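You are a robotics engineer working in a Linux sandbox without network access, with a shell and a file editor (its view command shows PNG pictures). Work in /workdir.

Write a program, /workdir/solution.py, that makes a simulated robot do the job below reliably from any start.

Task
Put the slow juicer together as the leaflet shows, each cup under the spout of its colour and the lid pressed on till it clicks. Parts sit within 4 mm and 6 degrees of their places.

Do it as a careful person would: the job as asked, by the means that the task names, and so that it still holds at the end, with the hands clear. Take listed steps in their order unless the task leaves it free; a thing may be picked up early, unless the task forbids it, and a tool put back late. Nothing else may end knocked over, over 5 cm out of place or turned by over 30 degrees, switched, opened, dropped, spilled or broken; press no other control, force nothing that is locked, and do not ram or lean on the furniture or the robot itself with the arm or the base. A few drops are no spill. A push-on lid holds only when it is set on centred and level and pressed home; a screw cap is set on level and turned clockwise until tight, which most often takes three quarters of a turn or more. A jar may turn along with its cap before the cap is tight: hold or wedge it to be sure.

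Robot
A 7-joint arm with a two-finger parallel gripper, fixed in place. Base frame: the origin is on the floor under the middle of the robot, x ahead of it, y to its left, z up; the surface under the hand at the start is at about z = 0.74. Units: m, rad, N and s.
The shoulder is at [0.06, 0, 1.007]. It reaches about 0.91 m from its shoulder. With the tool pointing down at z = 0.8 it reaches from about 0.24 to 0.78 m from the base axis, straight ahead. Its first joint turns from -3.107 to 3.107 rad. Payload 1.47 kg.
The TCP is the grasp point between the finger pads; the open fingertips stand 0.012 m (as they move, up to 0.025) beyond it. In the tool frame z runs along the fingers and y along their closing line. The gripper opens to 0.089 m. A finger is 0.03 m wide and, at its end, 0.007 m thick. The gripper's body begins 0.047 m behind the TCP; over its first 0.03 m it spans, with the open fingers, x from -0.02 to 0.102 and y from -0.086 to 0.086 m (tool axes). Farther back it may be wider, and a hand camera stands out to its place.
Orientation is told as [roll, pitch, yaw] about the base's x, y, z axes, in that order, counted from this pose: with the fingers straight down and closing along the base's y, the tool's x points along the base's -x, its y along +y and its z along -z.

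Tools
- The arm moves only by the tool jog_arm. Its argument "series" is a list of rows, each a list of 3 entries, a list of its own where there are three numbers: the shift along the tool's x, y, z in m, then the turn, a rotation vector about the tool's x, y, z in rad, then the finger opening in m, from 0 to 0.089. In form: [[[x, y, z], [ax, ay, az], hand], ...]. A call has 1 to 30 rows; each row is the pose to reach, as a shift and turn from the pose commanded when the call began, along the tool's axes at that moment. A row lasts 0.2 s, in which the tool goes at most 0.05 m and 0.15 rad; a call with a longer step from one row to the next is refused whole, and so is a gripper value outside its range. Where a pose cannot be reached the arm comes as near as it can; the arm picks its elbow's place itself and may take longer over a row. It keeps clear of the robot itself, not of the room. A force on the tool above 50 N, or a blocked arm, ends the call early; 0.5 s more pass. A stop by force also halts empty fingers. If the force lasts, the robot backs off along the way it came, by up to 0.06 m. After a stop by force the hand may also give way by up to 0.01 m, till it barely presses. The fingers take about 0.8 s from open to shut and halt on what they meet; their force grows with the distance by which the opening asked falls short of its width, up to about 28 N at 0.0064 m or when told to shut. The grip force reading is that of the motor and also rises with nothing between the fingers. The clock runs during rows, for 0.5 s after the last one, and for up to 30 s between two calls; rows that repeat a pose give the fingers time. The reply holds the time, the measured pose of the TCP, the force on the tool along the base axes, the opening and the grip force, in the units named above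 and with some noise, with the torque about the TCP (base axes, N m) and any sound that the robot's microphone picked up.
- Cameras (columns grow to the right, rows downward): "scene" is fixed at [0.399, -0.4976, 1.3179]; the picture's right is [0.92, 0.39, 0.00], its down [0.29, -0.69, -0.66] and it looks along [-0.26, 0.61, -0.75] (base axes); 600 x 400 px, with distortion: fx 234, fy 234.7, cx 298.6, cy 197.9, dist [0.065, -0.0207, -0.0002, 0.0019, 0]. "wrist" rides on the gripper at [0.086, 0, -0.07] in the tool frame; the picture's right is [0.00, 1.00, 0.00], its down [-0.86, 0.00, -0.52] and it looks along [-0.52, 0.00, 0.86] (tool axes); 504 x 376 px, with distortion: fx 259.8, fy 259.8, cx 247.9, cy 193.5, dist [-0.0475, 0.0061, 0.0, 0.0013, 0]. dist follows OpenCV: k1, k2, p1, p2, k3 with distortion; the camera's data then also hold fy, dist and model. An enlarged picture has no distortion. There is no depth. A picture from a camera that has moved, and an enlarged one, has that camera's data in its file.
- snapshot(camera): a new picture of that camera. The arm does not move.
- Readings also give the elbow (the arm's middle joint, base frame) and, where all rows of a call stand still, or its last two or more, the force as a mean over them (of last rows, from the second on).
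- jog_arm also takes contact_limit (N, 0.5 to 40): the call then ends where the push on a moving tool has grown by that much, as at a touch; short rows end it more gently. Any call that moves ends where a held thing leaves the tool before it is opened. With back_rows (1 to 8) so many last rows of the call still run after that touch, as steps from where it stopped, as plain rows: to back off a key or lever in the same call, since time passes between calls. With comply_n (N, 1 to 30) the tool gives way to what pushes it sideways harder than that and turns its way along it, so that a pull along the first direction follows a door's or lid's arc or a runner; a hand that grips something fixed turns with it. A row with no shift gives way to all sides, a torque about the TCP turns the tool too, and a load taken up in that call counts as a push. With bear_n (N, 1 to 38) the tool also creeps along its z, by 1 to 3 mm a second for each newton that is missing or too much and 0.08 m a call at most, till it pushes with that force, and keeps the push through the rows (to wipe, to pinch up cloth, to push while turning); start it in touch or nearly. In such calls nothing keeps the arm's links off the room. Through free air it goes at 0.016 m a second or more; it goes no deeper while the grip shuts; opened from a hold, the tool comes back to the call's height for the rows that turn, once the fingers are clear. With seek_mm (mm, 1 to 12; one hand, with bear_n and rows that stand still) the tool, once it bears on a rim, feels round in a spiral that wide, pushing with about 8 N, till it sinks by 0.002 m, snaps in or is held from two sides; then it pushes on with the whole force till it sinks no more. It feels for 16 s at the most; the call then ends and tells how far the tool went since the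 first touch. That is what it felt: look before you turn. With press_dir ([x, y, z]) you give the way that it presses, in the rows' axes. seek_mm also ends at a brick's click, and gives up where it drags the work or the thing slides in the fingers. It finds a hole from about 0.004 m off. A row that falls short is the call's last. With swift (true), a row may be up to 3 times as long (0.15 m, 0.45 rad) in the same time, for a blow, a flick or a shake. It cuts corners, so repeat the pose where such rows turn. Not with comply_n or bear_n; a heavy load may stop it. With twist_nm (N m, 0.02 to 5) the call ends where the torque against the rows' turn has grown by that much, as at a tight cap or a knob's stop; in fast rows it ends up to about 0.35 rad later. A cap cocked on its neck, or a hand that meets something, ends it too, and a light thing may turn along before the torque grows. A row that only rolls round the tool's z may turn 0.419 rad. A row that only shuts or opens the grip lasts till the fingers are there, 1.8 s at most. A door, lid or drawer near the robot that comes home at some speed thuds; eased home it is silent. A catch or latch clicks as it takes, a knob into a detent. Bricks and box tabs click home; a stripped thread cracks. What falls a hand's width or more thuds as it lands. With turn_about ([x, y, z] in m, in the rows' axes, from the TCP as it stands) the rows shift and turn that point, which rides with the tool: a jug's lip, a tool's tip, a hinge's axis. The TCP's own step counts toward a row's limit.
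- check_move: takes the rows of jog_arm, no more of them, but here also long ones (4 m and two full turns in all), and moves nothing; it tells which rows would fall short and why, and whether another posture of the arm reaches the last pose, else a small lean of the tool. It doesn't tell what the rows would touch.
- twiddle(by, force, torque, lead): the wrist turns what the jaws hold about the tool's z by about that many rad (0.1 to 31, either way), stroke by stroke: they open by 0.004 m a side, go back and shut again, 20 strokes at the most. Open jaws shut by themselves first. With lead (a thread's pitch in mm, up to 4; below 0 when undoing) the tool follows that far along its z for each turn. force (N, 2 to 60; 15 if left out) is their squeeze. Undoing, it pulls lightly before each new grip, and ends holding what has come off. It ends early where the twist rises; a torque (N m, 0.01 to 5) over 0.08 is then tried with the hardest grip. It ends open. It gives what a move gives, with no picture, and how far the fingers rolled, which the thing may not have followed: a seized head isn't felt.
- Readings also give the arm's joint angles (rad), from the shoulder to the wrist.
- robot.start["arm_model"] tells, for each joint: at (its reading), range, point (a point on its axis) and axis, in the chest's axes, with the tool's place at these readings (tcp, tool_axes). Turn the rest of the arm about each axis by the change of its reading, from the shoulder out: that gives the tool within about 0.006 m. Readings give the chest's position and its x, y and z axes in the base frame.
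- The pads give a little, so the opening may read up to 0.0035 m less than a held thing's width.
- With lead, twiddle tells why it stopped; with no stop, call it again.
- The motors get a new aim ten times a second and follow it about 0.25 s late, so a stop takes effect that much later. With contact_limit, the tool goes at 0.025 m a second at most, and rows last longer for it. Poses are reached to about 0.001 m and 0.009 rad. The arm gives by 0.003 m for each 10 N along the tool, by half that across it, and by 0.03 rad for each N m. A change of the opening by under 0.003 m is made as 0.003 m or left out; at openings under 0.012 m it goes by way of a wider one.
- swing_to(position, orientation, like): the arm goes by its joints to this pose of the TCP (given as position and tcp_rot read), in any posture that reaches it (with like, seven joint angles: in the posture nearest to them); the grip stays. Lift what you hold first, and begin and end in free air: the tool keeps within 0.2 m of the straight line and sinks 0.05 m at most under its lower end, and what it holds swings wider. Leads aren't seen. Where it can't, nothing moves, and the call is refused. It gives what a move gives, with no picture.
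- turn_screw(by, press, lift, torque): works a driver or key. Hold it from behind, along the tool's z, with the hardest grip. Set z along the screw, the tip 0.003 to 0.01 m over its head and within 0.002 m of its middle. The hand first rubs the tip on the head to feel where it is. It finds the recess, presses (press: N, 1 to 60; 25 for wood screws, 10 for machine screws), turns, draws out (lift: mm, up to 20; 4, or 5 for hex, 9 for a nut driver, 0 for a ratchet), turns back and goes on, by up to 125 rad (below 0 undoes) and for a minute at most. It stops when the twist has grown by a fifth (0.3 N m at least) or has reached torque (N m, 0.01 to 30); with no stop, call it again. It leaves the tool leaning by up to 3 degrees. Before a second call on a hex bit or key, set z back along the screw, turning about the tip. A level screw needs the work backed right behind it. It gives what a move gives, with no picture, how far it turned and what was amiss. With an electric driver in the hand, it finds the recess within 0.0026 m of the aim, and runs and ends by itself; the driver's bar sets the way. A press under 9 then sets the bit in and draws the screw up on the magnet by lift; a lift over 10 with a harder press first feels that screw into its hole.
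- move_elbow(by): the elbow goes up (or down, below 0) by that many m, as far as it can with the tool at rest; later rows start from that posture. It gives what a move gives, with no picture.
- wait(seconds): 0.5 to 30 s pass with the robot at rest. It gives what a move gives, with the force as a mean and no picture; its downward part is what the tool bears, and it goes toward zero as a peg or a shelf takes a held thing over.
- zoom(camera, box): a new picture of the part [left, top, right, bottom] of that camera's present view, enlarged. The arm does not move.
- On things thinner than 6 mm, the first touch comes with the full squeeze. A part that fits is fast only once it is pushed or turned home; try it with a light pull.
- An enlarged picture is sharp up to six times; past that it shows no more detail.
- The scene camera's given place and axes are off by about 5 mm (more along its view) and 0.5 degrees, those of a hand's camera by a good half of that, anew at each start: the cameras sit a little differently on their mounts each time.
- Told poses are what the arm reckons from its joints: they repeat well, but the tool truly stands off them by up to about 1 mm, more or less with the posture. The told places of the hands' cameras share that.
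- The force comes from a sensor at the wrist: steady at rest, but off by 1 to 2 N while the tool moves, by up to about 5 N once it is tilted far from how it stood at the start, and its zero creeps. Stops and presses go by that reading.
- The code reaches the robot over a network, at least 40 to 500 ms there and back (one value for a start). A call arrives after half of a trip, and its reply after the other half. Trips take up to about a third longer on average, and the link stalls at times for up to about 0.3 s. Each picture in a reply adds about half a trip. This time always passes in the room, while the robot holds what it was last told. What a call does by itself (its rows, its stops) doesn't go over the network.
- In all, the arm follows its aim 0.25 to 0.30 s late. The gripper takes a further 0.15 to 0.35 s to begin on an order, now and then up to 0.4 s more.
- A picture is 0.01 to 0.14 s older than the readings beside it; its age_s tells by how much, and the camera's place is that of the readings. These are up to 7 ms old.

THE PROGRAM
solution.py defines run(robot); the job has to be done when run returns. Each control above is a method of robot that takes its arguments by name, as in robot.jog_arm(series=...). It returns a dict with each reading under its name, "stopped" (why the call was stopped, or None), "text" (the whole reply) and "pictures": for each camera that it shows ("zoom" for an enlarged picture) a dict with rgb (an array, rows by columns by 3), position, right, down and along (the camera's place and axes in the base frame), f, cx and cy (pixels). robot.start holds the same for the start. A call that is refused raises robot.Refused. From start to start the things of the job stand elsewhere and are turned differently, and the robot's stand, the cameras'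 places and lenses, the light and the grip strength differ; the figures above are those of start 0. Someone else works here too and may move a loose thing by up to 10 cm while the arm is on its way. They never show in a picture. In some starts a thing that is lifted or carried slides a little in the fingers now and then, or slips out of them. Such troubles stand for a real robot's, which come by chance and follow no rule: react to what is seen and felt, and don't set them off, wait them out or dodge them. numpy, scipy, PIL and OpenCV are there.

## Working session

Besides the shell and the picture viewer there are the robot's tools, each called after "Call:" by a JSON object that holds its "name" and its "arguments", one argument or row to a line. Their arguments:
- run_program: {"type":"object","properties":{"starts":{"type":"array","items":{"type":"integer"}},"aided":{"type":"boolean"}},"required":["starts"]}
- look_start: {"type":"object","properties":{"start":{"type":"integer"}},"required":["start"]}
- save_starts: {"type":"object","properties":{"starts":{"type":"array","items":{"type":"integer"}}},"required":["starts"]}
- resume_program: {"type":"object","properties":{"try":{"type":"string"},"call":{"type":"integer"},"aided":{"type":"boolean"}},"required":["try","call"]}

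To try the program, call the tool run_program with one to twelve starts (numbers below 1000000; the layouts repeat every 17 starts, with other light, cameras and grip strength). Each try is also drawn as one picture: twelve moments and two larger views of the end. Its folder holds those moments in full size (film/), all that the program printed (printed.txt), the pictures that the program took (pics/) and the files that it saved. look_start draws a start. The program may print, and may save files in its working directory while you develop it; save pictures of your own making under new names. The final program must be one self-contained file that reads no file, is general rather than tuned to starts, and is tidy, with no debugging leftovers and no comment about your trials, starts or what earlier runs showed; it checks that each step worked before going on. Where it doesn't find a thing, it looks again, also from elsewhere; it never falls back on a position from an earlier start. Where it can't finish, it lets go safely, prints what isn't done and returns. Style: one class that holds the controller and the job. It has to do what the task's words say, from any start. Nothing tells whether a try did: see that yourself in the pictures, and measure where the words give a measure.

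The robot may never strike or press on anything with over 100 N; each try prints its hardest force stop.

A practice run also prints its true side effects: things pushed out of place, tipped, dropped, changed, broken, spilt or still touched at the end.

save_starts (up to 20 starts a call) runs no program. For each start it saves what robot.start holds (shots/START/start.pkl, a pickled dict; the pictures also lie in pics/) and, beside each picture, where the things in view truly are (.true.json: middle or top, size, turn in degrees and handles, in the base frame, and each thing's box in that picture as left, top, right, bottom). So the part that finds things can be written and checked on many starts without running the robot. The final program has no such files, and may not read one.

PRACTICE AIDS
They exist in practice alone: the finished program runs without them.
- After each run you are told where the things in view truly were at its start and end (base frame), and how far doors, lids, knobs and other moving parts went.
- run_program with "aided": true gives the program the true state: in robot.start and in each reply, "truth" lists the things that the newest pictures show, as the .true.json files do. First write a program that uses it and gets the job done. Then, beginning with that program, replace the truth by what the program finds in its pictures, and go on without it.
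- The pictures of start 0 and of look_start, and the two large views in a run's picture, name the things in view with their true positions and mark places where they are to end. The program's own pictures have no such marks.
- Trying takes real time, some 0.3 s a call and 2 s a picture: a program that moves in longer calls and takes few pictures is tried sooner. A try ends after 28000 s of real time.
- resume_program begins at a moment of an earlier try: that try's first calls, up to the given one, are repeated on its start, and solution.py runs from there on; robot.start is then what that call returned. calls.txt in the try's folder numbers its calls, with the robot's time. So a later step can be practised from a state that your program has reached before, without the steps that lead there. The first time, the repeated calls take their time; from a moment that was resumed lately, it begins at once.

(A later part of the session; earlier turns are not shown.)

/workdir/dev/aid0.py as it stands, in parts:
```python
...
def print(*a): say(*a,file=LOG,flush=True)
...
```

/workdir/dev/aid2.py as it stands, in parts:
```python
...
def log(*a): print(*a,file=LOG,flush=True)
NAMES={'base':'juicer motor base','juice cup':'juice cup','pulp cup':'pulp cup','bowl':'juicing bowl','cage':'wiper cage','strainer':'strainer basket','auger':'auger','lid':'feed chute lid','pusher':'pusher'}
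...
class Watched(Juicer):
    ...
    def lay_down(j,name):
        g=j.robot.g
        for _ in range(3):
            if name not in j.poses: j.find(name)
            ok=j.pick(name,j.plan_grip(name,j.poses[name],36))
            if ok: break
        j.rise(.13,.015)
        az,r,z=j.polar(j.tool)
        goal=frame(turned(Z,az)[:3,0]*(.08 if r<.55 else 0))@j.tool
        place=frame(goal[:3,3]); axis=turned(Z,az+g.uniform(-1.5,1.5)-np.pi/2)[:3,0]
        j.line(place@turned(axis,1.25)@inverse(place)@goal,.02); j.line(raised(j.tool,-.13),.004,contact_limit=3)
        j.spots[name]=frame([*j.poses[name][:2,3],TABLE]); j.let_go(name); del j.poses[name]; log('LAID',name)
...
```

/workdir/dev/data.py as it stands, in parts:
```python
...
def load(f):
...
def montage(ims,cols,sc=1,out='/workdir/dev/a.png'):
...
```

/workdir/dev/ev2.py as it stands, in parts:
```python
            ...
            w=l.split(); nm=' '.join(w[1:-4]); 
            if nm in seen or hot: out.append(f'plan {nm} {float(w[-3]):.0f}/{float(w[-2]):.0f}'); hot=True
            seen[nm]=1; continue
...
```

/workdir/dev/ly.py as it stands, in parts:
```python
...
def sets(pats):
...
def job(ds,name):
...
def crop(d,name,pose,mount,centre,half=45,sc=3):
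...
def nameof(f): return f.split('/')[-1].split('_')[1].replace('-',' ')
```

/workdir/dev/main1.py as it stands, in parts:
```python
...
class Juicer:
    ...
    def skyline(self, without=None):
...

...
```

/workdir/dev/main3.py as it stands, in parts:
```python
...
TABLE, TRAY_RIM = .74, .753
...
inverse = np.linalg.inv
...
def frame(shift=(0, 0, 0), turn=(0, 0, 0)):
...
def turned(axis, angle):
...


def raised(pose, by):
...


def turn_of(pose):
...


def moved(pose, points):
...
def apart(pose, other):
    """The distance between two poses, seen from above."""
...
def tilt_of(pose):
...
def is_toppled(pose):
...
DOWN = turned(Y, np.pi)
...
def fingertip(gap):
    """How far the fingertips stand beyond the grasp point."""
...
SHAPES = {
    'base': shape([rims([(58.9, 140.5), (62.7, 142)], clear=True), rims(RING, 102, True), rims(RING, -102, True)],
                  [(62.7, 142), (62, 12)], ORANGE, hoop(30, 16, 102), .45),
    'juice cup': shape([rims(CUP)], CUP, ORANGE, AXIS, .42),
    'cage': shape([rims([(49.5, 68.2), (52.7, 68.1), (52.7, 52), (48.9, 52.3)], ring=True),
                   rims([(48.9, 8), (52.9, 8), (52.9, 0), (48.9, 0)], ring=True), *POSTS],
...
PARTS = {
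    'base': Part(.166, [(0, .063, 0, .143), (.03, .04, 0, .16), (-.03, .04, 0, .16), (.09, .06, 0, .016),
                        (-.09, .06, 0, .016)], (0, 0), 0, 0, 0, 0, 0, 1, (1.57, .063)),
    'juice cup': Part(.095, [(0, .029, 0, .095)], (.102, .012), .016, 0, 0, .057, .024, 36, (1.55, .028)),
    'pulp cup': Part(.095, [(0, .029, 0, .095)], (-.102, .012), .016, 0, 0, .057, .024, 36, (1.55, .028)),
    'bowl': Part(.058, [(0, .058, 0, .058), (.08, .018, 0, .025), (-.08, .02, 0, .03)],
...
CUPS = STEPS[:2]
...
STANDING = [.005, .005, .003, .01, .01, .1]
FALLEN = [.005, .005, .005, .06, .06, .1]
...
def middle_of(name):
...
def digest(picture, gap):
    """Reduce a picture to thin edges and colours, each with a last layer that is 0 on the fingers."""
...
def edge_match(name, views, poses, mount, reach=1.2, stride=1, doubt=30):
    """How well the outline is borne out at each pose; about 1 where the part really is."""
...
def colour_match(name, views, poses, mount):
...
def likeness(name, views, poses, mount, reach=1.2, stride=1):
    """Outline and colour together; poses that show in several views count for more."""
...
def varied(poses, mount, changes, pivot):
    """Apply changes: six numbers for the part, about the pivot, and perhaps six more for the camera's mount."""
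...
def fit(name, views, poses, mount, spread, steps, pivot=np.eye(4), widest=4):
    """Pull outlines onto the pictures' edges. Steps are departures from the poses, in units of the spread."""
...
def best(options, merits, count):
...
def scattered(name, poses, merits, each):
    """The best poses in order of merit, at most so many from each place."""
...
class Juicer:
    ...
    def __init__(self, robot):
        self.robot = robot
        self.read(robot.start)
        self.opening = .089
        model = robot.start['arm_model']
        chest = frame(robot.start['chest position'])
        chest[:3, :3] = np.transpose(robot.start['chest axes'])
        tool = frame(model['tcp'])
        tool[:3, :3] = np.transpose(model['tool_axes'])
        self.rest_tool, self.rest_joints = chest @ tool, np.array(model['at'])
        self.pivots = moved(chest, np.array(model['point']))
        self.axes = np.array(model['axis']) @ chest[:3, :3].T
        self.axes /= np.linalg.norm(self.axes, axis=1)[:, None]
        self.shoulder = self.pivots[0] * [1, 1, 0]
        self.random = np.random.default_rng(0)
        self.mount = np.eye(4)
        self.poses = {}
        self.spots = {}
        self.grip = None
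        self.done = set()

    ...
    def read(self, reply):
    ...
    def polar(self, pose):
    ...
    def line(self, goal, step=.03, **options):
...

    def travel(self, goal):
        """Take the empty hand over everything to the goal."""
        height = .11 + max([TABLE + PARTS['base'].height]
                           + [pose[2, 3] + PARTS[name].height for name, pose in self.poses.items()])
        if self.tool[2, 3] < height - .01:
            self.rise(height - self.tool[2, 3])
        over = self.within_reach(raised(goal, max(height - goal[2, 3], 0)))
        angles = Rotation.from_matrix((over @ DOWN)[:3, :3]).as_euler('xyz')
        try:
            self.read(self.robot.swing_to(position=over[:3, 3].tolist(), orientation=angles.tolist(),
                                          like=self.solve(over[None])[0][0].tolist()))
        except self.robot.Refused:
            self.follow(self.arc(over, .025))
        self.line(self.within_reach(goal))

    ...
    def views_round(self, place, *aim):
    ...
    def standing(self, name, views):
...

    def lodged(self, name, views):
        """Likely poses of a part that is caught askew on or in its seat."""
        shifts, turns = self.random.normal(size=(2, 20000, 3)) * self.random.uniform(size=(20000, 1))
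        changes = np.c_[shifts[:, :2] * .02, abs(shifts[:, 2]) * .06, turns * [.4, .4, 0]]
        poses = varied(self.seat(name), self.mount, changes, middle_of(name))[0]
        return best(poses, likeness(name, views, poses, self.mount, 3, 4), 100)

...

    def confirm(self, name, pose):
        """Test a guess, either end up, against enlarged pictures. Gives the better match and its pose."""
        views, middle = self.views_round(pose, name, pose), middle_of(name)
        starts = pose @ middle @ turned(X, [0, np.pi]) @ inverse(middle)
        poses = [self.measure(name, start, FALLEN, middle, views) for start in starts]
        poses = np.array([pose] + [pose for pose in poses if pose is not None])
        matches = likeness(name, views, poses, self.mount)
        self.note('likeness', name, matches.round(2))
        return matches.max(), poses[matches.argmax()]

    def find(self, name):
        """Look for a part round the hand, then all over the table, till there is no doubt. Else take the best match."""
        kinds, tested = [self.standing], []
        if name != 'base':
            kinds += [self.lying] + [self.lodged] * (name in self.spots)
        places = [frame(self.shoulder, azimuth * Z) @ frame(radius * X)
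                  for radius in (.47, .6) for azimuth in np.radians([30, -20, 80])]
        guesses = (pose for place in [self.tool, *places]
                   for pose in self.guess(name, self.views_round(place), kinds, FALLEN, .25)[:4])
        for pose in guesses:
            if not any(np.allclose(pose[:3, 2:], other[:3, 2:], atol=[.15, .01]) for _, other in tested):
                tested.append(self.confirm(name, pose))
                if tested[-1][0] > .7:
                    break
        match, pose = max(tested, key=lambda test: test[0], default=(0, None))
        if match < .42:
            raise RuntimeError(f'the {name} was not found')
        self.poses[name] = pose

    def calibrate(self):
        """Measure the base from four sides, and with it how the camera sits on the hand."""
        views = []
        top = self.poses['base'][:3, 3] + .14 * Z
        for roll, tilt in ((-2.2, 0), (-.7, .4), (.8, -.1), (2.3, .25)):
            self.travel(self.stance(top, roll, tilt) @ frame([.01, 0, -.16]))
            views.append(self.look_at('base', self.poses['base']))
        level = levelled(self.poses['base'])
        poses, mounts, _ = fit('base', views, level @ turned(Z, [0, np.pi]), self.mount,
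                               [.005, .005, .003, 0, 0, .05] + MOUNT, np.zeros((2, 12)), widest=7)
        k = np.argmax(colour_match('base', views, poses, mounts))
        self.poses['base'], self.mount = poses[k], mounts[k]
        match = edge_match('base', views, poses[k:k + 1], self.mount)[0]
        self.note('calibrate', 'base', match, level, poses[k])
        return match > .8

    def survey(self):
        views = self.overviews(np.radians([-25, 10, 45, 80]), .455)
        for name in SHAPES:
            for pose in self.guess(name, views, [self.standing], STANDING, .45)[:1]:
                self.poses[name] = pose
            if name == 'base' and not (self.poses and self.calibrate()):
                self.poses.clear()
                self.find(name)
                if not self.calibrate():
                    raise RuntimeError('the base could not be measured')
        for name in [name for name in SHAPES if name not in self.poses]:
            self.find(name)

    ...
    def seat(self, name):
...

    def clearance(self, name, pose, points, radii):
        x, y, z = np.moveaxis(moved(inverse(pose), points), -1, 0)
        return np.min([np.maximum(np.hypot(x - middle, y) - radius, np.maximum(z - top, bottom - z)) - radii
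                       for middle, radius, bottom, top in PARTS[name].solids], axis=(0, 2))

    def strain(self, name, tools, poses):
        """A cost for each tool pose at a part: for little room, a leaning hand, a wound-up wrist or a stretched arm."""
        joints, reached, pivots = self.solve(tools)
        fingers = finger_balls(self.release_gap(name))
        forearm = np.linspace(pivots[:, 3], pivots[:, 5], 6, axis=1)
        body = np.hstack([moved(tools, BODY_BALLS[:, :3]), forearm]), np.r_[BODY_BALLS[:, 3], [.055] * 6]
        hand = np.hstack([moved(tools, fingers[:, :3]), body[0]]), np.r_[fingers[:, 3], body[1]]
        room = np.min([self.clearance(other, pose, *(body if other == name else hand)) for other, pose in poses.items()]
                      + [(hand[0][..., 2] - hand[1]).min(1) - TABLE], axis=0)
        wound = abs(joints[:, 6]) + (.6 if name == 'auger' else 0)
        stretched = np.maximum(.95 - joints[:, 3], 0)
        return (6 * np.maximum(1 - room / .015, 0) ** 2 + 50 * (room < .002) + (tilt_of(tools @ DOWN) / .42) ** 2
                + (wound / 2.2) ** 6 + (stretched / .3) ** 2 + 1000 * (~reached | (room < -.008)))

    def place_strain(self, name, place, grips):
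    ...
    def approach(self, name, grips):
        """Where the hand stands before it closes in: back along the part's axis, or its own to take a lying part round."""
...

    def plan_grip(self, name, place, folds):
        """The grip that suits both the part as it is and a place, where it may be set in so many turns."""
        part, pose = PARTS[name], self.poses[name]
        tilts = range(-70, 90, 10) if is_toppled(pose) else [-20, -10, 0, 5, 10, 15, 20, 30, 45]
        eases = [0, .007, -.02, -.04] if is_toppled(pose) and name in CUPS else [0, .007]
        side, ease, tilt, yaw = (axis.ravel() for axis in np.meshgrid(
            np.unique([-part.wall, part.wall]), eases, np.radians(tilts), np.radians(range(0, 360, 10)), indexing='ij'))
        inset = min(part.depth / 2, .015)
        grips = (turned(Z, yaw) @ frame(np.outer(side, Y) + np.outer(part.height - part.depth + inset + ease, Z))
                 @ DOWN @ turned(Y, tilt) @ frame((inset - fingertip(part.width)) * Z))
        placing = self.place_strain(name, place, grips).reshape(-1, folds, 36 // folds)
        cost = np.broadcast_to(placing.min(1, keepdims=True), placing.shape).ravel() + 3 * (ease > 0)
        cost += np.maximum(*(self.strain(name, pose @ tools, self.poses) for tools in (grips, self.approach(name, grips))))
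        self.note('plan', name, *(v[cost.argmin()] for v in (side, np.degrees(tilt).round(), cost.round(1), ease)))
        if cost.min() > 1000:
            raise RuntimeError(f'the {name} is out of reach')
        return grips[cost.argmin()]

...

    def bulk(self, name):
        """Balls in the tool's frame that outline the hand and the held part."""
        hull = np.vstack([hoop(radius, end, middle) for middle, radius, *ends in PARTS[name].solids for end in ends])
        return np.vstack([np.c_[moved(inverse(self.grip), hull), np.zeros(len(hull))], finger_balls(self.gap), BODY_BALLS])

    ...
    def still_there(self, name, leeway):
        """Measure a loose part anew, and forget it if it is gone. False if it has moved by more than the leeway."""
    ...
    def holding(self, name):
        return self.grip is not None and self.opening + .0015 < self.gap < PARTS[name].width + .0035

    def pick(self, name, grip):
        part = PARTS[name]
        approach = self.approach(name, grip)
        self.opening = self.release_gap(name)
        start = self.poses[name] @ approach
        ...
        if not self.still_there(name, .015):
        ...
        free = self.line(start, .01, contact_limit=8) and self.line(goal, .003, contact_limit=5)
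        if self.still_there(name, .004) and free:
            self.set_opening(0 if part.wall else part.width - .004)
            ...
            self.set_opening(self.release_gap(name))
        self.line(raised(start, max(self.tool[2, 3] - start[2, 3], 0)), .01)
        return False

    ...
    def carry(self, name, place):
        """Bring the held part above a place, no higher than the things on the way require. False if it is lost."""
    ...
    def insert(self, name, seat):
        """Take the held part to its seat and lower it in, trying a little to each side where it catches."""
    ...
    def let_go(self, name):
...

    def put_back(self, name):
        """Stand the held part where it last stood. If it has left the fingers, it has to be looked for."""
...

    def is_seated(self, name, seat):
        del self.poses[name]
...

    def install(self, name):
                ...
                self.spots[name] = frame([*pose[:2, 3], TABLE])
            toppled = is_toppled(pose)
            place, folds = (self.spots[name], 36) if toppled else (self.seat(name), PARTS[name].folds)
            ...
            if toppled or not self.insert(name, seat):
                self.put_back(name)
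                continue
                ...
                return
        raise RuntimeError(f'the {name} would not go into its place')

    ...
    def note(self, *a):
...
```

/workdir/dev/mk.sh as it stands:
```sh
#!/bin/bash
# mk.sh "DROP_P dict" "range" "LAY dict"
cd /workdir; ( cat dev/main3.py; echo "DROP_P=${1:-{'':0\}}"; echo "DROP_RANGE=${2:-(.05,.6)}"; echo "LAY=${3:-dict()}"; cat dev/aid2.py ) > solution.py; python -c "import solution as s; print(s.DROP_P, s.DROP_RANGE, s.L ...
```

```bash
cd /workdir && python - <<'EOF'
p='dev/main3.py'; s=open(p).read()
def rep(a,b,n=1):
    global s
    assert s.count(a)==n,(a,s.count(a))
    s=s.replace(a,b)
def between(a,b,new):
    global s
    i=s.index(a); k=s.index(b,i); s=s[:i]+new+s[k:]
between("    def lodged(self","    def confirm(self",'''    def sift(self, name, views, poses):
        """The likeliest of many poses."""
        if PARTS[name].folds > 1:
            poses = best(poses, colour_match(name, views, poses, self.mount), 30000)
        return best(poses, edge_match(name, views, poses, self.mount, 3, 4), 200)

    def lodged(self, name, views):
        """Likely poses of a part that is caught askew in its seat."""
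        shifts, turns = self.random.normal(size=(2, 20000, 3)) * self.random.uniform(size=(20000, 1))
        changes = np.c_[shifts[:, :2] * .02, abs(shifts[:, 2]) * .06, turns * [.4, .4, 0]]
        return self.sift(name, views, varied(self.seat(name), self.mount, changes, middle_of(name))[0])

    def perched(self, name, views, place):
        """Likely poses of a part that has come to rest anyhow, on or in other things near a place."""
        shifts, turns = self.random.normal(size=(2, 120000, 3)) * [1, 1, 0]
        middles = place[:3, 3] + .045 * shifts
        middles[:, 2] = self.random.uniform(TABLE + .02, min(place[2, 3] - .06, self.skyline() + .06), len(middles))
        return self.sift(name, views, frame(middles, .7 * turns) @ inverse(middle_of(name)))

    def guess(self, name, views, poses, spread, least, count):
        """Refine so many of these poses, and give those that the pictures bear out well enough, the best first."""
        poses = (poses[:, None] @ turned(Z, np.radians(range(0, 360 // PARTS[name].folds, 10)))).reshape(-1, 4, 4)
        poses = scattered(name, poses, likeness(name, views, poses, self.mount, 2.5, 4), .3 * count)[:count]
        poses = fit(name, views, poses, self.mount, spread, np.zeros((len(poses), 6)), middle_of(name))[0]
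        matches = likeness(name, views, poses, self.mount)
        self.note('search', name, matches.max(), poses[matches.argmax()], poses[matches.argmax()])
        return scattered(name, poses[matches > least], matches[matches > least], 1)

    def search(self, name):
        """Yield poses that are worth a closer look: from round the hand first, then from all over the table."""
        here, handled = self.tool, name in self.spots
        places = [frame(self.shoulder, azimuth * Z) @ frame(radius * X)
                  for radius in (.47, .6) for azimuth in np.radians([30, -20, 80])]
        for place in [here, *places]:
            views = self.views_round(place)
            for kind in [self.standing] + [self.lodged, self.lying] * handled:
                yield from self.guess(name, views, kind(name, views), FALLEN, .25, 40)[:2]
            if handled and place is here:
                yield from self.guess(name, views, self.perched(name, views, here), FALLEN, .25, 200)[:3]

''')
between("    def find(self","    def calibrate",'''    def find(self, name):
        """Search till a part is found beyond doubt, or else take the best match."""
        tested = []
        for pose in self.search(name):
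            if not any(np.allclose(pose[:3, 2:], other[:3, 2:], atol=[.15, .01]) for _, other in tested):
                tested.append(self.confirm(name, pose))
                if tested[-1][0] > .64:
                    break
        match, pose = max(tested, key=lambda test: test[0], default=(0, None))
        if match < .4:
            raise RuntimeError(f'the {name} was not found')
        self.poses[name] = pose

''')
rep("self.guess(name, views, [self.standing], STANDING, .45)[:1]","self.guess(name, views, self.standing(name, views), STANDING, .45, 40)[:1]")
rep('''    def travel(self, goal):
        """Take the empty hand over everything to the goal."""
        height = .11 + max([TABLE + PARTS['base'].height]
                           + [pose[2, 3] + PARTS[name].height for name, pose in self.poses.items()])
''','''    def skyline(self):
        return max([TABLE + PARTS['base'].height] + [pose[2, 3] + PARTS[name].height for name, pose in self.poses.items()])

    def travel(self, goal):
        """Take the empty hand over everything to the goal."""
        height = self.skyline() + .11
''')
between("    def clearance(self","    def strain(self",'''    def clearance(self, name, pose, points, radii):
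        """The room between a part at a pose and each set of balls. Parts that are pinched by the wall are hollow."""
        x, y, z = np.moveaxis(moved(inverse(pose), points), -1, 0)
        gaps = []
        for middle, radius, bottom, top in PARTS[name].solids:
            out = np.hypot(x - middle, y) - radius
            if PARTS[name].wall and not middle:
                out = np.maximum(out, -out - .005)
            gaps.append(np.maximum(out, np.maximum(z - top, bottom - z)) - radii)
        return np.min(gaps, axis=(0, 2))

''')
between("    def plan_grip(self","    def bulk(self",'''    def grip_choices(self, name):
        """Grips all round the part, 36 of each kind, and the cost of taking it by each as it is now."""
        part, pose = PARTS[name], self.poses[name]
        tilts = range(-140, 150, 10) if is_toppled(pose) else [-20, -10, 0, 5, 10, 15, 20, 30, 45]
        eases = [0, .007, -.02, -.04] if is_toppled(pose) and name in CUPS else [0, .007]
        side, ease, tilt, yaw = (axis.ravel() for axis in np.meshgrid(
            np.unique([-part.wall, part.wall]), eases, np.radians(tilts), np.radians(range(0, 360, 10)), indexing='ij'))
        inset = min(part.depth / 2, .015)
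        grips = (turned(Z, yaw) @ frame(np.outer(side, Y) + np.outer(part.height - part.depth + inset + ease, Z))
                 @ DOWN @ turned(Y, tilt) @ frame((inset - fingertip(part.width)) * Z))
        costs = np.maximum(*(self.strain(name, pose @ tools, self.poses) for tools in (grips, self.approach(name, grips))))
        for tool in self.misses:
            costs += 30 * np.isclose((pose @ grips)[:, :3], tool[:3], atol=[.3, .3, .3, .02]).all((1, 2))
        return grips, costs + 3 * (ease > 0) + 1000 * (side != 0) * (abs(tilt) > 1.25)

    def place_choices(self, name):
        """Where to take a part, with a penalty and the number of turns that will do: to its seat, or if it is toppled,
        upright where it lies, upright where it stood, or at least into a better lie."""
        part, pose, spot = PARTS[name], self.poses[name], self.spots[name]
        if not is_toppled(pose):
            return [(0, self.seat(name), part.folds)]
        (tilt, height), middle = part.lying, (pose @ middle_of(name))[:3, 3]
        laid = raised(spot, height) @ turned(Z, self.polar(spot)[0]) @ turned(Y, -tilt) @ inverse(middle_of(name))
        level = abs(tilt_of(pose) - tilt) < .06 and middle[2] < TABLE + height + .009
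        return ([(5, spot, 36)] + [(0, frame([*middle[:2], TABLE]), 36)] * int(level)
                + [(30, laid, 36)] * int(not part.wall and not np.allclose(pose[:3, 2], laid[:3, 2], atol=.2)
                                         or apart(pose, laid) > .03))

    def plan(self, name):
        """The grip and the place that go best together."""
        grips, picking = self.grip_choices(name)
        plans = []
        for penalty, place, folds in self.place_choices(name):
            placing = self.place_strain(name, place, grips).reshape(-1, folds, 36 // folds)
            costs = penalty + picking + np.broadcast_to(placing.min(1, keepdims=True), placing.shape).ravel()
            plans.append((costs.min(), grips[costs.argmin()], place, folds))
        cost, grip, place, folds = min(plans, key=lambda plan: plan[0])
        self.note('plan', name, [round(p[0]) for p in plans].index(round(cost)), np.degrees(tilt_of(grip @ DOWN)).round(), cost.round(1), grip[2, 3].round(3))
        if cost > 1000:
            raise RuntimeError(f'the {name} is out of reach')
        return grip, self.easiest(name, grip, place, folds)

    def easiest(self, name, grip, place, folds):
        """The turn of a place in which a part in this grip is best set there."""
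        turns = turned(Z, np.arange(folds) * 2 * np.pi / folds)
        return place @ turns[np.argmin(self.place_strain(name, place, turns @ grip))]

''')
rep("self.gap < PARTS[name].width + .0035","self.gap < PARTS[name].width + .008")
rep("if self.still_there(name, .004) and free:","if self.still_there(name, .012 if is_toppled(self.poses[name]) else .004) and free:")
rep('''        self.line(raised(start, max(self.tool[2, 3] - start[2, 3], 0)), .01)
''','''        self.misses.append(goal)
        self.line(raised(start, max(self.tool[2, 3] - start[2, 3], 0)), .01)
''')
rep("        self.grip = None\n        self.done","        self.misses = []\n        self.grip = None\n        self.done")
between("    def put_back(self","    def is_seated",'''    def put_down(self, name, place=None):
        """Set the held part down, by default where it last stood. If it has left the fingers, it has to be looked for."""
        if self.holding(name):
            place = self.easiest(name, self.grip, self.spots[name], 36) if place is None else place
            self.carry(name, place)
            if self.holding(name):
                self.line(raised(place, -.006) @ self.grip, .004, contact_limit=3)
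        lost = not self.holding(name)
        self.let_go(name)
        if lost:
            del self.poses[name]

''')
between("            toppled = is_toppled(pose)","        raise RuntimeError(f'the {name} would",'''            grip, place = self.plan(name)
            if not self.pick(name, grip):
                continue
            if is_toppled(pose):
                self.put_down(name, place)
            elif not self.insert(name, place):
                self.put_down(name)
            else:
                if name == 'auger':
                    place = place @ turned(Z, turn_of(inverse(place) @ self.tool @ inverse(self.grip))[2])
                self.let_go(name)
                if self.is_seated(name, place):
                    return
''')
rep("self.put_back(name)","self.put_down(name)")
open(p,'w').write(s)
p='dev/aid2.py'; s=open(p).read()
rep("ok=j.pick(name,j.plan_grip(name,j.poses[name],36))","j.spots[name]=frame([*j.poses[name][:2,3],TABLE]); ok=j.pick(name,j.plan(name)[0])")
open(p,'w').write(s)
EOF
cat > dev/t23.py <<'EOF'
from ly import *
def go(fs,here=None):
    ds=[load(f) for f in fs]; name=nameof(fs[0]); t=ds[-1]['alltruth'][NAMES[name]]
    views=[digest(d['pic'],d['gap']) for d in ds]; j=job(ds,name); j.shoulder=np.array([.06,0,0]); mid=middle_of(name)
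    n=int(fs[0].split('/')[-1][1:4]); L=[l for l in open(fs[0].rsplit('/',1)[0]+'/log.txt') if l.startswith('  #') and int(l.split()[0][1:])<n-2]
    k=max(i for i,l in enumerate(L) if ' jog ' in l and (i+1==len(L) or True)); here=frame(eval(re.search(r't [\d.]+ (\[.*?\])',L[k])[1]))
    for kind,c in ((j.standing,40),(j.lodged,40),(j.lying,40),(lambda n,v:j.perched(n,v,here),200)):
        t0=time.time(); P=j.guess(name,views,kind(name,views),FALLEN,.25,c)
        e=np.linalg.norm((P@mid)[:,:3,3]-t['centre'],axis=1); q=likeness(name,views,P,j.mount) if len(P) else []
        print(f"{fs[0][14:26]} {name:9s} {t['tilt']:3d} {kind.__name__:9s} {time.time()-t0:3.0f}s "+' '.join(f'{a:.2f}{"*" if b<.01 else ""}' for a,b in list(zip(q,e))[:5]),flush=True)
if __name__=='__main__':
    S=sets(['025_start136']); go([s for s in S if nameof(s[0])=='bowl'][0])
    S=sets(['023_start115']); go(S[0])
EOF
cd dev && python t23.py
```

```text
025_start136 bowl       46 standing    2s 0.30 0.29
025_start136 bowl       46 lodged      5s 0.49
025_start136 bowl       46 lying      14s 0.50 0.50 0.43 0.40 0.39
025_start136 bowl       46 <lambda>   26s 0.57 0.36 0.33
023_start115 pulp cup   48 standing    1s 0.42
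023_start115 pulp cup   48 lodged      2s 0.48
023_start115 pulp cup   48 lying       1s 0.45 0.45 0.36 0.35 0.32
023_start115 pulp cup   48 <lambda>    4s 0.72* 0.30 0.29 0.29
```

```bash
cd /workdir/dev && cat > t24.py <<'EOF'
from ly import *
fs=[s for s in sets(['025_start136']) if nameof(s[0])=='bowl'][0]
ds=[load(f) for f in fs]; name='bowl'; t=ds[-1]['alltruth'][NAMES[name]]; print(t)
views=[digest(d['pic'],d['gap']) for d in ds]; j=job(ds,name); j.shoulder=np.array([.06,0,0]); mid=middle_of(name)
g=np.random.default_rng(0)
P=frame(np.array(t['centre'])+g.normal(size=(6000,3))*.004)@turned(Z,g.uniform(0,6.3,6000))@turned(Y,np.radians(t['tilt']))@turned(Z,g.uniform(0,6.3,6000))@inverse(mid)
T=j.guess(name,views,best(P,edge_match(name,views,P,j.mount,3,4),50),FALLEN,.1,40); print(likeness(name,views,T,j.mount),(T@mid)[:,:3,3],edge_match(name,views,T[:1],j.mount,3,4),edge_match(name,views,T[:1],j.mount))
here=frame([.5346,.1553,1.06]); C=j.perched(name,views,here); m=edge_match(name,views,C,j.mount,3,4)
e=np.linalg.norm((C@mid)[:,:3,3]-(T[0]@mid)[:3,3],axis=1); a=np.degrees(np.arccos(C[:,:3,2]@T[0,:3,2])); k=np.argsort(e+a/1500)[:5]; print(m[[0,-1]],k,e[k].round(3),a[k].round(),m[k].round(2))
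G=j.guess(name,views,C,FALLEN,.25,200); print((G@mid)[:,:3,3].round(3),np.degrees(tilt_of(G)).round())
montage([crop(d,name,p,j.mount,t['centre'],70,2) for p in (T[0],G[0]) for d in ds],3)
EOF
python t24.py
```

```text
{'name': 'juicing bowl', 'centre': [0.528, 0.237, 0.906], 'size': [0.192, 0.116, 0.058], 'yaw': -114.0, 'tilt': 46, 'foot_top_z': [0.813, 0.998]}
[0.7710119] [[0.52626361 0.23667854 0.90652772]] [1.1493151] [0.87471]
[0.82655656 0.5350915 ] [184 118 142 170  28] [0.078 0.077 0.085 0.082 0.076] [13. 20. 12. 16. 31.] [0.54 0.58 0.56 0.55 0.68]
[[0.492 0.153 0.86 ]
 [0.648 0.181 0.813]
 [0.584 0.162 0.884]] [ 10. 104.  85.]
```

View /workdir/dev/a.png

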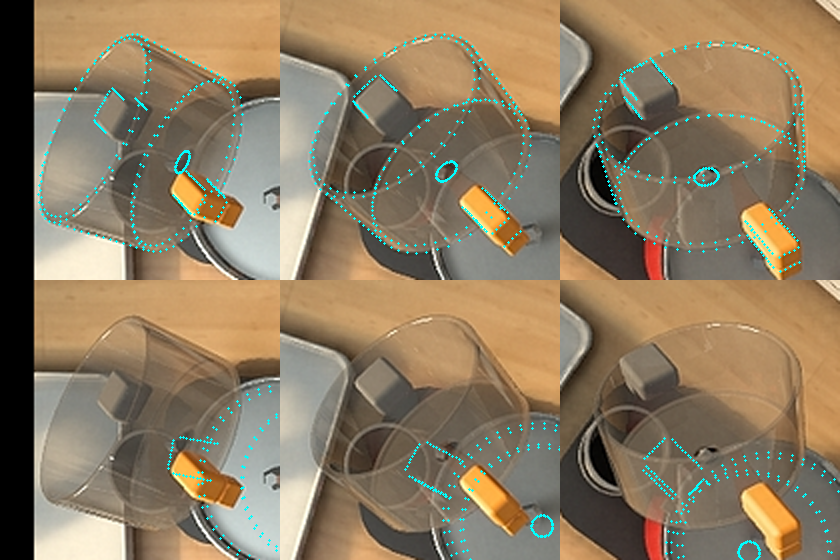

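```bash
cd /workdir && python - <<'EOF'
p='dev/main3.py'; s=open(p).read()
def between(a,b,new):
    global s
    i=s.index(a); k=s.index(b,i); s=s[:i]+new+s[k:]
between("    def sift(self","    def guess(self",'''    def sift(self, name, views, poses):
        """The likeliest of many random poses, each bettered by a few rounds of trial and error."""
        if PARTS[name].folds > 1:
            poses = best(poses, colour_match(name, views, poses, self.mount), len(poses) // 4)
        poses = best(poses, edge_match(name, views, poses, self.mount, 4, 4), len(poses) // 60)
        for size in (1.6, 1.3, 1, .7):
            changes = self.random.normal(size=(12, len(poses), 6)) * FALLEN * np.linspace(0, size, 12)[:, None, None] ** .5
            trials = varied(poses, self.mount, changes, middle_of(name))[0]
            matches = edge_match(name, views, trials.reshape(-1, 4, 4), self.mount, 3, 4).reshape(12, -1)
            poses = trials[matches.argmax(0), np.arange(len(poses))]
        return best(poses, matches.max(0), 200)

    def lodged(self, name, views):
        """Likely poses of a part that is caught askew in its seat."""
        shifts, turns = self.random.normal(size=(2, 20000, 3)) * self.random.uniform(size=(20000, 1))
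        changes = np.c_[shifts[:, :2] * .02, abs(shifts[:, 2]) * .06, turns * [.4, .4, 0]]
        return self.sift(name, views, varied(self.seat(name), self.mount, changes, middle_of(name))[0])

    def perched(self, name, views, place):
        """Likely poses of a part that has come to rest anyhow, on or in other things near a place."""
        shifts, turns = self.random.normal(size=(2, 160000, 3)) * [1, 1, 0]
        middles = place[:3, 3] + .055 * shifts
        middles[:, 2] = self.random.uniform(TABLE + .02, min(place[2, 3] - .06, self.skyline() + .06), len(middles))
        return self.sift(name, views, frame(middles, .7 * turns) @ inverse(middle_of(name)))

''')
s=s.replace("self.perched(name, views, here), FALLEN, .25, 200)","self.perched(name, views, here), FALLEN, .25, 80)")
open(p,'w').write(s)
EOF
cd dev; cat > t25.py <<'EOF'
from ly import *
from multiprocessing import Pool
def go(a):
    fs,here,seed=a; ds=[load(f) for f in fs]; name=nameof(fs[0]); t=ds[-1]['alltruth'][NAMES[name]]
    views=[digest(d['pic'],d['gap']) for d in ds]; j=job(ds,name); j.random=np.random.default_rng(seed); mid=middle_of(name)
    t0=time.time(); P=j.guess(name,views,j.perched(name,views,frame(here)),FALLEN,.25,80)
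    e=np.linalg.norm((P@mid)[:,:3,3]-t['centre'],axis=1); q=likeness(name,views,P,j.mount) if len(P) else []
    return f"{fs[0][14:26]} {name:9s} {t['tilt']:3d} {time.time()-t0:3.0f}s "+' '.join(f'{a:.2f}{"*" if b<.01 else ""}' for a,b in list(zip(q,e))[:5])
if __name__=='__main__':
    cv2.setNumThreads(1)
    A=[s for s in sets(['025_start136']) if nameof(s[0])=='bowl'][0]; B=sets(['023_start115'])[0]; c=load(B[-1])['alltruth']['pulp cup']['centre']
    with Pool(2) as p: print('\n'.join(p.map(go,[(A,[.5346,.1553,1.06],s) for s in range(6)]+[(B,[c[0]+.05,c[1]-.04,1.0],s) for s in range(4)],1)))
EOF
OMP_NUM_THREADS=1 python t25.py
```

```text
025_start136 bowl       46  81s 0.77* 0.65 0.57 0.56
025_start136 bowl       46  81s 0.67 0.56 0.54
025_start136 bowl       46  76s 0.77* 0.66 0.58 0.44 0.41
025_start136 bowl       46  75s 0.54
025_start136 bowl       46  71s 0.77* 0.62 0.57 0.54
025_start136 bowl       46  71s 0.56 0.39
023_start115 pulp cup   48  10s 0.73* 0.45 0.31 0.30 0.29
023_start115 pulp cup   48   9s 0.73* 0.44 0.29 0.28
023_start115 pulp cup   48  10s 0.73* 0.45 0.28 0.26 0.26
023_start115 pulp cup   48   9s 0.73* 0.46 0.36 0.28 0.26
```

```bash
cd /workdir && python - <<'EOF'
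p='dev/main3.py'; s=open(p).read()
def between(a,b,new):
    global s
    i=s.index(a); k=s.index(b,i); s=s[:i]+new+s[k:]
s=s.replace("""        if PARTS[name].folds > 1:
            poses = best(poses, colour_match(name, views, poses, self.mount), len(poses) // 4)
        poses = best(poses, edge_match(name, views, poses, self.mount, 4, 4), len(poses) // 60)
""","""        poses = best(poses, colour_match(name, views, poses, self.mount), len(poses) // 3)
        poses = best(poses, edge_match(name, views, poses, self.mount, 4, 4), len(poses) // 40)
""")
between("    def perched(self","    def guess(self",'''    def perched(self, name, views, place):
        """Likely poses of a part that has come to rest anyhow, on or in other things near a place."""
        count, coloured = 100000, frame(-SHAPES[name].marks.mean(0))
        points = self.random.normal(place[:3, 3], .06, (count, 3))
        points[:, 2] = self.random.uniform(TABLE + .01, min(place[2, 3] - .04, self.skyline() + .08), count)
        weights = colour_match(name, views, frame(points) @ coloured, self.mount) ** 1.5
        points = self.random.choice(points, count, p=weights / weights.sum())
        leans, spins = self.random.normal(0, [.7, .7, 0], (count, 3)), self.random.uniform(-np.pi, np.pi, count)
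        return self.sift(name, views, frame(points, leans) @ turned(Z, spins) @ coloured)

''')
open(p,'w').write(s)
EOF
cd dev; OMP_NUM_THREADS=1 python t25.py
```

```text
025_start136 bowl       46  21s 0.68 0.65 0.56 0.51 0.42
025_start136 bowl       46  21s 0.76* 0.68 0.57 0.57 0.54
025_start136 bowl       46  21s 0.73 0.64 0.56 0.54 0.48
025_start136 bowl       46  21s 0.77* 0.67 0.58 0.54 0.47
025_start136 bowl       46  21s 0.78* 0.71 0.58 0.56 0.53
025_start136 bowl       46  21s 0.65 0.56
023_start115 pulp cup   48  11s 0.73* 0.49 0.44 0.38
023_start115 pulp cup   48  10s 0.73* 0.45 0.42
023_start115 pulp cup   48  11s 0.72* 0.44 0.43 0.27
023_start115 pulp cup   48  11s 0.72* 0.45 0.40 0.39
```

```bash
cd /workdir/dev; sed -i "s/f'{a:.2f}{\"\*\" if b<.01 else \"\"}' for a,b in list(zip(q,e))\[:5\]/f'{a:.2f}\/{b*1e3:.0f}\/{c:.0f}' for a,b,c in list(zip(q,e,np.degrees(tilt_of(P))))[:5]/; s/for s in range(4)\]/for s in range(0)]/" t25.py; OMP_NUM_THREADS=1 python t25.py
```

```text
025_start136 bowl       46  22s 0.68/221/106 0.65/232/107 0.56/92/10 0.51/166/88 0.42/265/106
025_start136 bowl       46  22s 0.76/2/46 0.68/206/106 0.57/291/111 0.57/93/11 0.54/269/82
025_start136 bowl       46  24s 0.73/224/106 0.64/238/106 0.56/89/11 0.54/270/115 0.48/137/87
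025_start136 bowl       46  24s 0.77/2/46 0.67/213/106 0.58/94/11 0.54/269/82 0.47/95/86
025_start136 bowl       46  24s 0.78/2/46 0.71/250/106 0.58/297/97 0.56/94/10 0.53/156/105
025_start136 bowl       46  24s 0.65/198/106 0.56/100/9
```

```bash
cd /workdir && python - <<'EOF'
p='dev/main3.py'; s=open(p).read()
a="""        return self.sift(name, views, frame(points, leans) @ turned(Z, spins) @ coloured)
"""
assert a in s
s=s.replace(a,"""        poses = frame(points, leans) @ turned(Z, spins) @ coloured
        return self.sift(name, views, poses[apart(poses @ middle_of(name), place) < .12])
""").replace("count, coloured = 100000","count, coloured = 200000")
open(p,'w').write(s)
EOF
cd dev; OMP_NUM_THREADS=1 python t25.py
```

```text
025_start136 bowl       46  32s 0.77/2/46 0.70/220/107 0.54/100/10 0.47/134/87 0.47/210/85
025_start136 bowl       46  32s 0.58/143/106 0.56/87/10 0.53/267/84 0.52/194/88
025_start136 bowl       46  32s 0.77/2/46 0.69/212/106 0.56/86/11 0.54/190/88 0.44/214/85
025_start136 bowl       46  32s 0.77/2/46 0.74/228/107 0.62/175/107 0.55/99/9 0.53/181/88
025_start136 bowl       46  33s 0.77/2/45 0.56/97/10 0.56/229/107 0.51/219/74 0.50/201/85
025_start136 bowl       46  32s 0.78/2/46 0.65/206/106 0.56/90/11 0.50/188/87 0.47/213/85
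```

```bash
cd /workdir && dev/mk.sh "{'':.4}" "(.03,.55)" && sed -i "s/out.append(f'plan {nm} {float(w\[-3\]):.0f}\/{float(w\[-2\]):.0f}')/out.append(f'plan {nm} {w[-4]}:{float(w[-3]):.0f}\/{float(w[-2]):.0f}')/" dev/ev2.py && python - <<'EOF'
p='/workdir/dev/ev2.py'; s=open(p).read()
# quieter search lines: only likeness results
s=s.replace("        if m:\n","        if l.startswith('likeness'):\n            out.append(f'L#{n} {v(l[l.index(\"[\"):]).max()}e{min(errs[-2:]):.0f}t{tt}'); continue\n        if m and m[1] in('confirm','search'): errs.append(np.linalg.norm(v(m[7])) if m[7] else 999); tt=m[8]; continue\n        if m and m[1]=='still_there' and float(m[4])>.6: continue\n        if m:\n").replace("seen={}","seen={}; errs=[]")
open(p,'w').write(s)
EOF
```

```text
{'': 0.4} (0.03, 0.55) {}
```

Call:
{"name": "run_program", "arguments": {
  "starts": [132,133,134,136,138,139,140,141],
  "aided": true
}}

```text
start 132: the program ran to its end; ended at 1196 s after 790 calls; force stops 0; side effects: none; picture: runs/026_start132/film.png
truly, at the start (base frame, m): juicer motor base middle [0.42, 0.406, 0.823], turned 65.0 degrees; juice cup middle [0.476, 0.185, 0.792], turned -138.0 degrees; pulp cup middle [0.159, 0.499, 0.792], turned -52.0 degrees; juicing bowl middle [0.214, 0.618, 0.774], turned -52.0 degrees; wiper cage middle [0.064, 0.661, 0.779], turned -52.0 degrees; strainer basket middle [0.6, 0.289, 0.786], turned 6.0 degrees; auger middle [0.556, 0.14, 0.79], turned -43.0 degrees; pusher middle [0.619, 0.059, 0.789], turned -43.0 degrees; feed chute lid middle [0.688, 0.156, 0.807], turned -43.0 degrees; white drying tray middle [0.608, 0.176, 0.746], turned -43.0 degrees
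truly, at the end (base frame, m): juicer motor base middle [0.42, 0.406, 0.823], turned 65.0 degrees; juice cup middle [0.462, 0.5, 0.799], turned 179.0 degrees; pulp cup middle [0.377, 0.312, 0.799], turned 82.0 degrees; juicing bowl middle [0.42, 0.406, 0.904], turned 65.0 degrees; wiper cage middle [0.421, 0.405, 0.913], turned -106.0 degrees; strainer basket middle [0.421, 0.407, 0.92], turned 31.0 degrees; auger middle [0.42, 0.406, 0.928], turned 4.0 degrees; pusher middle [0.42, 0.407, 1.026], turned -11.0 degrees; feed chute lid middle [0.42, 0.406, 0.985], turned -8.0 degrees

start 133: the program ran to its end; ended at 258 s after 133 calls; force stops 0; side effects: none; picture: runs/026_start133/film.png
truly, at the start (base frame, m): juicer motor base middle [0.328, 0.334, 0.823], turned 129.0 degrees; juice cup middle [0.465, 0.18, 0.792], turned -123.0 degrees; pulp cup middle [0.103, 0.489, 0.792], turned -90.0 degrees; juicing bowl middle [0.18, 0.587, 0.774], turned -47.0 degrees; wiper cage middle [0.026, 0.616, 0.779], turned -47.0 degrees; strainer basket middle [0.558, 0.237, 0.786], turned -43.0 degrees; auger middle [0.534, 0.103, 0.79], turned -43.0 degrees; pusher middle [0.597, 0.022, 0.789], turned -43.0 degrees; feed chute lid middle [0.666, 0.119, 0.807], turned -43.0 degrees; white drying tray middle [0.586, 0.139, 0.746], turned -43.0 degrees
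truly, at the end (base frame, m): juicer motor base middle [0.328, 0.334, 0.823], turned 129.0 degrees; juice cup middle [0.264, 0.413, 0.799], turned 0.0 degrees; pulp cup middle [0.391, 0.254, 0.799], turned 175.0 degrees; juicing bowl middle [0.328, 0.334, 0.904], turned 129.0 degrees; wiper cage middle [0.29, 0.579, 0.783], turned 93.0 degrees; strainer basket middle [0.558, 0.237, 0.786], turned -43.0 degrees; auger middle [0.534, 0.103, 0.79], turned -43.0 degrees; pusher middle [0.597, 0.022, 0.789], turned -43.0 degrees; feed chute lid middle [0.666, 0.119, 0.807], turned -43.0 degrees
Stopped: the cage is out of reach. Not done: cage, strainer, auger, lid, pusher

start 134: the program ran to its end; ended at 558 s after 319 calls; force stops 0; side effects: none; picture: runs/026_start134/film.png
truly, at the start (base frame, m): juicer motor base middle [0.302, 0.523, 0.823], turned -120.0 degrees; juice cup middle [0.422, 0.317, 0.792], turned -56.0 degrees; pulp cup middle [0.105, 0.572, 0.792], turned -45.0 degrees; juicing bowl middle [0.146, 0.697, 0.774], turned -45.0 degrees; wiper cage middle [-0.008, 0.721, 0.779], turned -45.0 degrees; strainer basket middle [0.542, 0.361, 0.786], turned -142.0 degrees; auger middle [0.481, 0.243, 0.79], turned -56.0 degrees; pusher middle [0.5, 0.164, 0.789], turned -167.0 degrees; feed chute lid middle [0.613, 0.228, 0.807], turned -56.0 degrees; white drying tray middle [0.54, 0.266, 0.746], turned -56.0 degrees
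truly, at the end (base frame, m): 
Stopped: the strainer was not found. Not done: strainer, auger, lid, pusher

start 136: the program ran to its end; ended at 1520 s after 832 calls; force stops 0; side effects: none; picture: runs/026_start136/film.png
truly, at the start (base frame, m): juicer motor base middle [0.498, 0.16, 0.823], turned -90.0 degrees; juice cup middle [0.378, 0.033, 0.787], turned 112.0 degrees; pulp cup middle [0.379, 0.38, 0.792], turned -90.0 degrees; juicing bowl middle [0.496, 0.44, 0.774], turned -90.0 degrees; wiper cage middle [0.404, 0.566, 0.779], turned -90.0 degrees; strainer basket middle [0.505, -0.072, 0.786], turned -90.0 degrees; auger middle [0.391, -0.147, 0.79], turned -90.0 degrees; pusher middle [0.37, -0.261, 0.789], turned -24.0 degrees; feed chute lid middle [0.493, -0.232, 0.807], turned -90.0 degrees; white drying tray middle [0.453, -0.16, 0.746], turned -90.0 degrees
truly, at the end (base frame, m): juicer motor base middle [0.498, 0.16, 0.823], turned -90.0 degrees; juice cup middle [0.498, 0.059, 0.799], turned 42.0 degrees; pulp cup middle [0.498, 0.262, 0.799], turned 89.0 degrees; juicing bowl middle [0.627, 0.265, 0.798], turned 120.0 degrees; wiper cage middle [0.406, 0.568, 0.779], turned -91.0 degrees; strainer basket middle [0.505, -0.072, 0.786], turned -90.0 degrees; auger middle [0.391, -0.147, 0.79], turned -90.0 degrees; pusher middle [0.37, -0.261, 0.789], turned -24.0 degrees; feed chute lid middle [0.493, -0.232, 0.807], turned -90.0 degrees
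Stopped: the bowl is out of reach. Not done: bowl, cage, strainer, auger, lid, pusher

start 138: the program ran to its end; ended at 622 s after 351 calls; force stops 0; side effects: none; picture: runs/026_start138/film.png
truly, at the start (base frame, m): juicer motor base middle [0.391, 0.391, 0.823], turned -50.0 degrees; juice cup middle [0.367, 0.214, 0.787], turned 92.0 degrees; pulp cup middle [0.126, 0.469, 0.792], turned 52.0 degrees; juicing bowl middle [0.181, 0.591, 0.774], turned -45.0 degrees; wiper cage middle [0.027, 0.615, 0.779], turned -45.0 degrees; strainer basket middle [0.559, 0.22, 0.786], turned -42.0 degrees; auger middle [0.538, 0.085, 0.79], turned -42.0 degrees; pusher middle [0.603, 0.005, 0.789], turned -42.0 degrees; feed chute lid middle [0.67, 0.104, 0.807], turned -42.0 degrees; grey drying tray middle [0.122, 0.589, 0.746], turned -45.0 degrees
truly, at the end (base frame, m): juicer motor base middle [0.391, 0.391, 0.823], turned -50.0 degrees; juice cup middle [0.456, 0.313, 0.799], turned 25.0 degrees; pulp cup middle [0.324, 0.469, 0.799], turned 132.0 degrees; juicing bowl middle [0.391, 0.391, 0.904], turned -50.0 degrees; wiper cage middle [0.392, 0.39, 0.913], turned -111.0 degrees; strainer basket middle [0.391, 0.391, 0.92], turned -23.0 degrees; auger middle [0.391, 0.391, 0.928], turned 9.0 degrees; pusher middle [0.391, 0.391, 1.026], turned -73.0 degrees; feed chute lid middle [0.391, 0.391, 0.985], turned -2.0 degrees

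start 139: the program ran to its end; ended at 274 s after 107 calls; force stops 0; side effects: sj juice on the floor; picture: runs/026_start139/film.png
truly, at the start (base frame, m): juicer motor base middle [0.389, 0.385, 0.823], turned -170.0 degrees; juice cup middle [0.449, 0.163, 0.792], turned -45.0 degrees; pulp cup middle [0.141, 0.484, 0.792], turned -134.0 degrees; juicing bowl middle [0.181, 0.591, 0.774], turned -45.0 degrees; wiper cage middle [0.027, 0.615, 0.779], turned -45.0 degrees; strainer basket middle [0.549, 0.235, 0.786], turned -45.0 degrees; auger middle [0.522, 0.102, 0.79], turned -45.0 degrees; pusher middle [0.6, -0.002, 0.789], turned -66.0 degrees; feed chute lid middle [0.654, 0.114, 0.807], turned -45.0 degrees; white drying tray middle [0.575, 0.136, 0.746], turned -45.0 degrees; slow juicer leaflet middle [0.615, 0.589, 0.873], turned -51.0 degrees
truly, at the end (base frame, m): juicer motor base middle [0.389, 0.385, 0.823], turned -170.0 degrees; juice cup middle [0.167, 0.311, 0.028], turned 52.0 degrees; pulp cup middle [0.141, 0.484, 0.792], turned -134.0 degrees; juicing bowl middle [0.181, 0.591, 0.774], turned -45.0 degrees; wiper cage middle [0.027, 0.615, 0.779], turned -45.0 degrees; strainer basket middle [0.549, 0.235, 0.786], turned -45.0 degrees; auger middle [0.522, 0.102, 0.79], turned -45.0 degrees; pusher middle [0.6, -0.002, 0.789], turned -66.0 degrees; feed chute lid middle [0.654, 0.114, 0.807], turned -45.0 degrees
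Stopped: the juice cup was not found. Not done: juice cup, pulp cup, bowl, cage, strainer, auger, lid, pusher

start 140: the program ran to its end; ended at 939 s after 563 calls; force stops 0; side effects: sj pusher on the floor; picture: runs/026_start140/film.png
truly, at the start (base frame, m): juicer motor base middle [0.438, 0.391, 0.823], turned -50.0 degrees; juice cup middle [0.528, 0.175, 0.792], turned -48.0 degrees; pulp cup middle [0.185, 0.488, 0.792], turned 32.0 degrees; juicing bowl middle [0.252, 0.591, 0.774], turned -45.0 degrees; wiper cage middle [0.098, 0.615, 0.779], turned -45.0 degrees; strainer basket middle [0.632, 0.242, 0.786], turned -48.0 degrees; auger middle [0.598, 0.11, 0.79], turned -48.0 degrees; pusher middle [0.436, 0.211, 0.784], turned -139.0 degrees; feed chute lid middle [0.73, 0.115, 0.807], turned -48.0 degrees; white drying tray middle [0.652, 0.142, 0.746], turned -48.0 degrees
truly, at the end (base frame, m): juicer motor base middle [0.438, 0.391, 0.823], turned -50.0 degrees; juice cup middle [0.503, 0.313, 0.799], turned -108.0 degrees; pulp cup middle [0.373, 0.468, 0.799], turned 112.0 degrees; juicing bowl middle [0.438, 0.392, 0.904], turned -50.0 degrees; wiper cage middle [0.438, 0.391, 0.913], turned -111.0 degrees; strainer basket middle [0.439, 0.391, 0.92], turned -28.0 degrees; auger middle [0.438, 0.391, 0.928], turned -109.0 degrees; pusher middle [0.101, -0.761, 0.024], turned -134.0 degrees; feed chute lid middle [0.438, 0.392, 0.985], turned -8.0 degrees
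Stopped: the pusher was not found. Not done: pusher

start 141: the program ran to its end; ended at 650 s after 385 calls; force stops 0; side effects: none; picture: runs/026_start141/film.png
truly, at the start (base frame, m): juicer motor base middle [0.598, 0.174, 0.823], turned -92.0 degrees; juice cup middle [0.492, -0.033, 0.792], turned -93.0 degrees; pulp cup middle [0.467, 0.278, 0.787], turned 136.0 degrees; juicing bowl middle [0.596, 0.44, 0.774], turned -90.0 degrees; wiper cage middle [0.504, 0.566, 0.779], turned -90.0 degrees; strainer basket middle [0.613, -0.059, 0.786], turned -93.0 degrees; auger middle [0.496, -0.128, 0.79], turned -93.0 degrees; pusher middle [0.461, -0.256, 0.789], turned -114.0 degrees; feed chute lid middle [0.594, -0.218, 0.807], turned -93.0 degrees; white drying tray middle [0.557, -0.144, 0.746], turned -93.0 degrees
truly, at the end (base frame, m): juicer motor base middle [0.598, 0.174, 0.823], turned -92.0 degrees; juice cup middle [0.594, 0.072, 0.799], turned -139.0 degrees; pulp cup middle [0.601, 0.275, 0.799], turned 135.0 degrees; juicing bowl middle [0.598, 0.174, 0.904], turned -91.0 degrees; wiper cage middle [0.597, 0.174, 0.913], turned -149.0 degrees; strainer basket middle [0.598, 0.174, 0.92], turned -64.0 degrees; auger middle [0.597, 0.174, 0.928], turned -31.0 degrees; pusher middle [0.597, 0.174, 1.026], turned 27.0 degrees; feed chute lid middle [0.598, 0.174, 0.985], turned -55.0 degrees
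```

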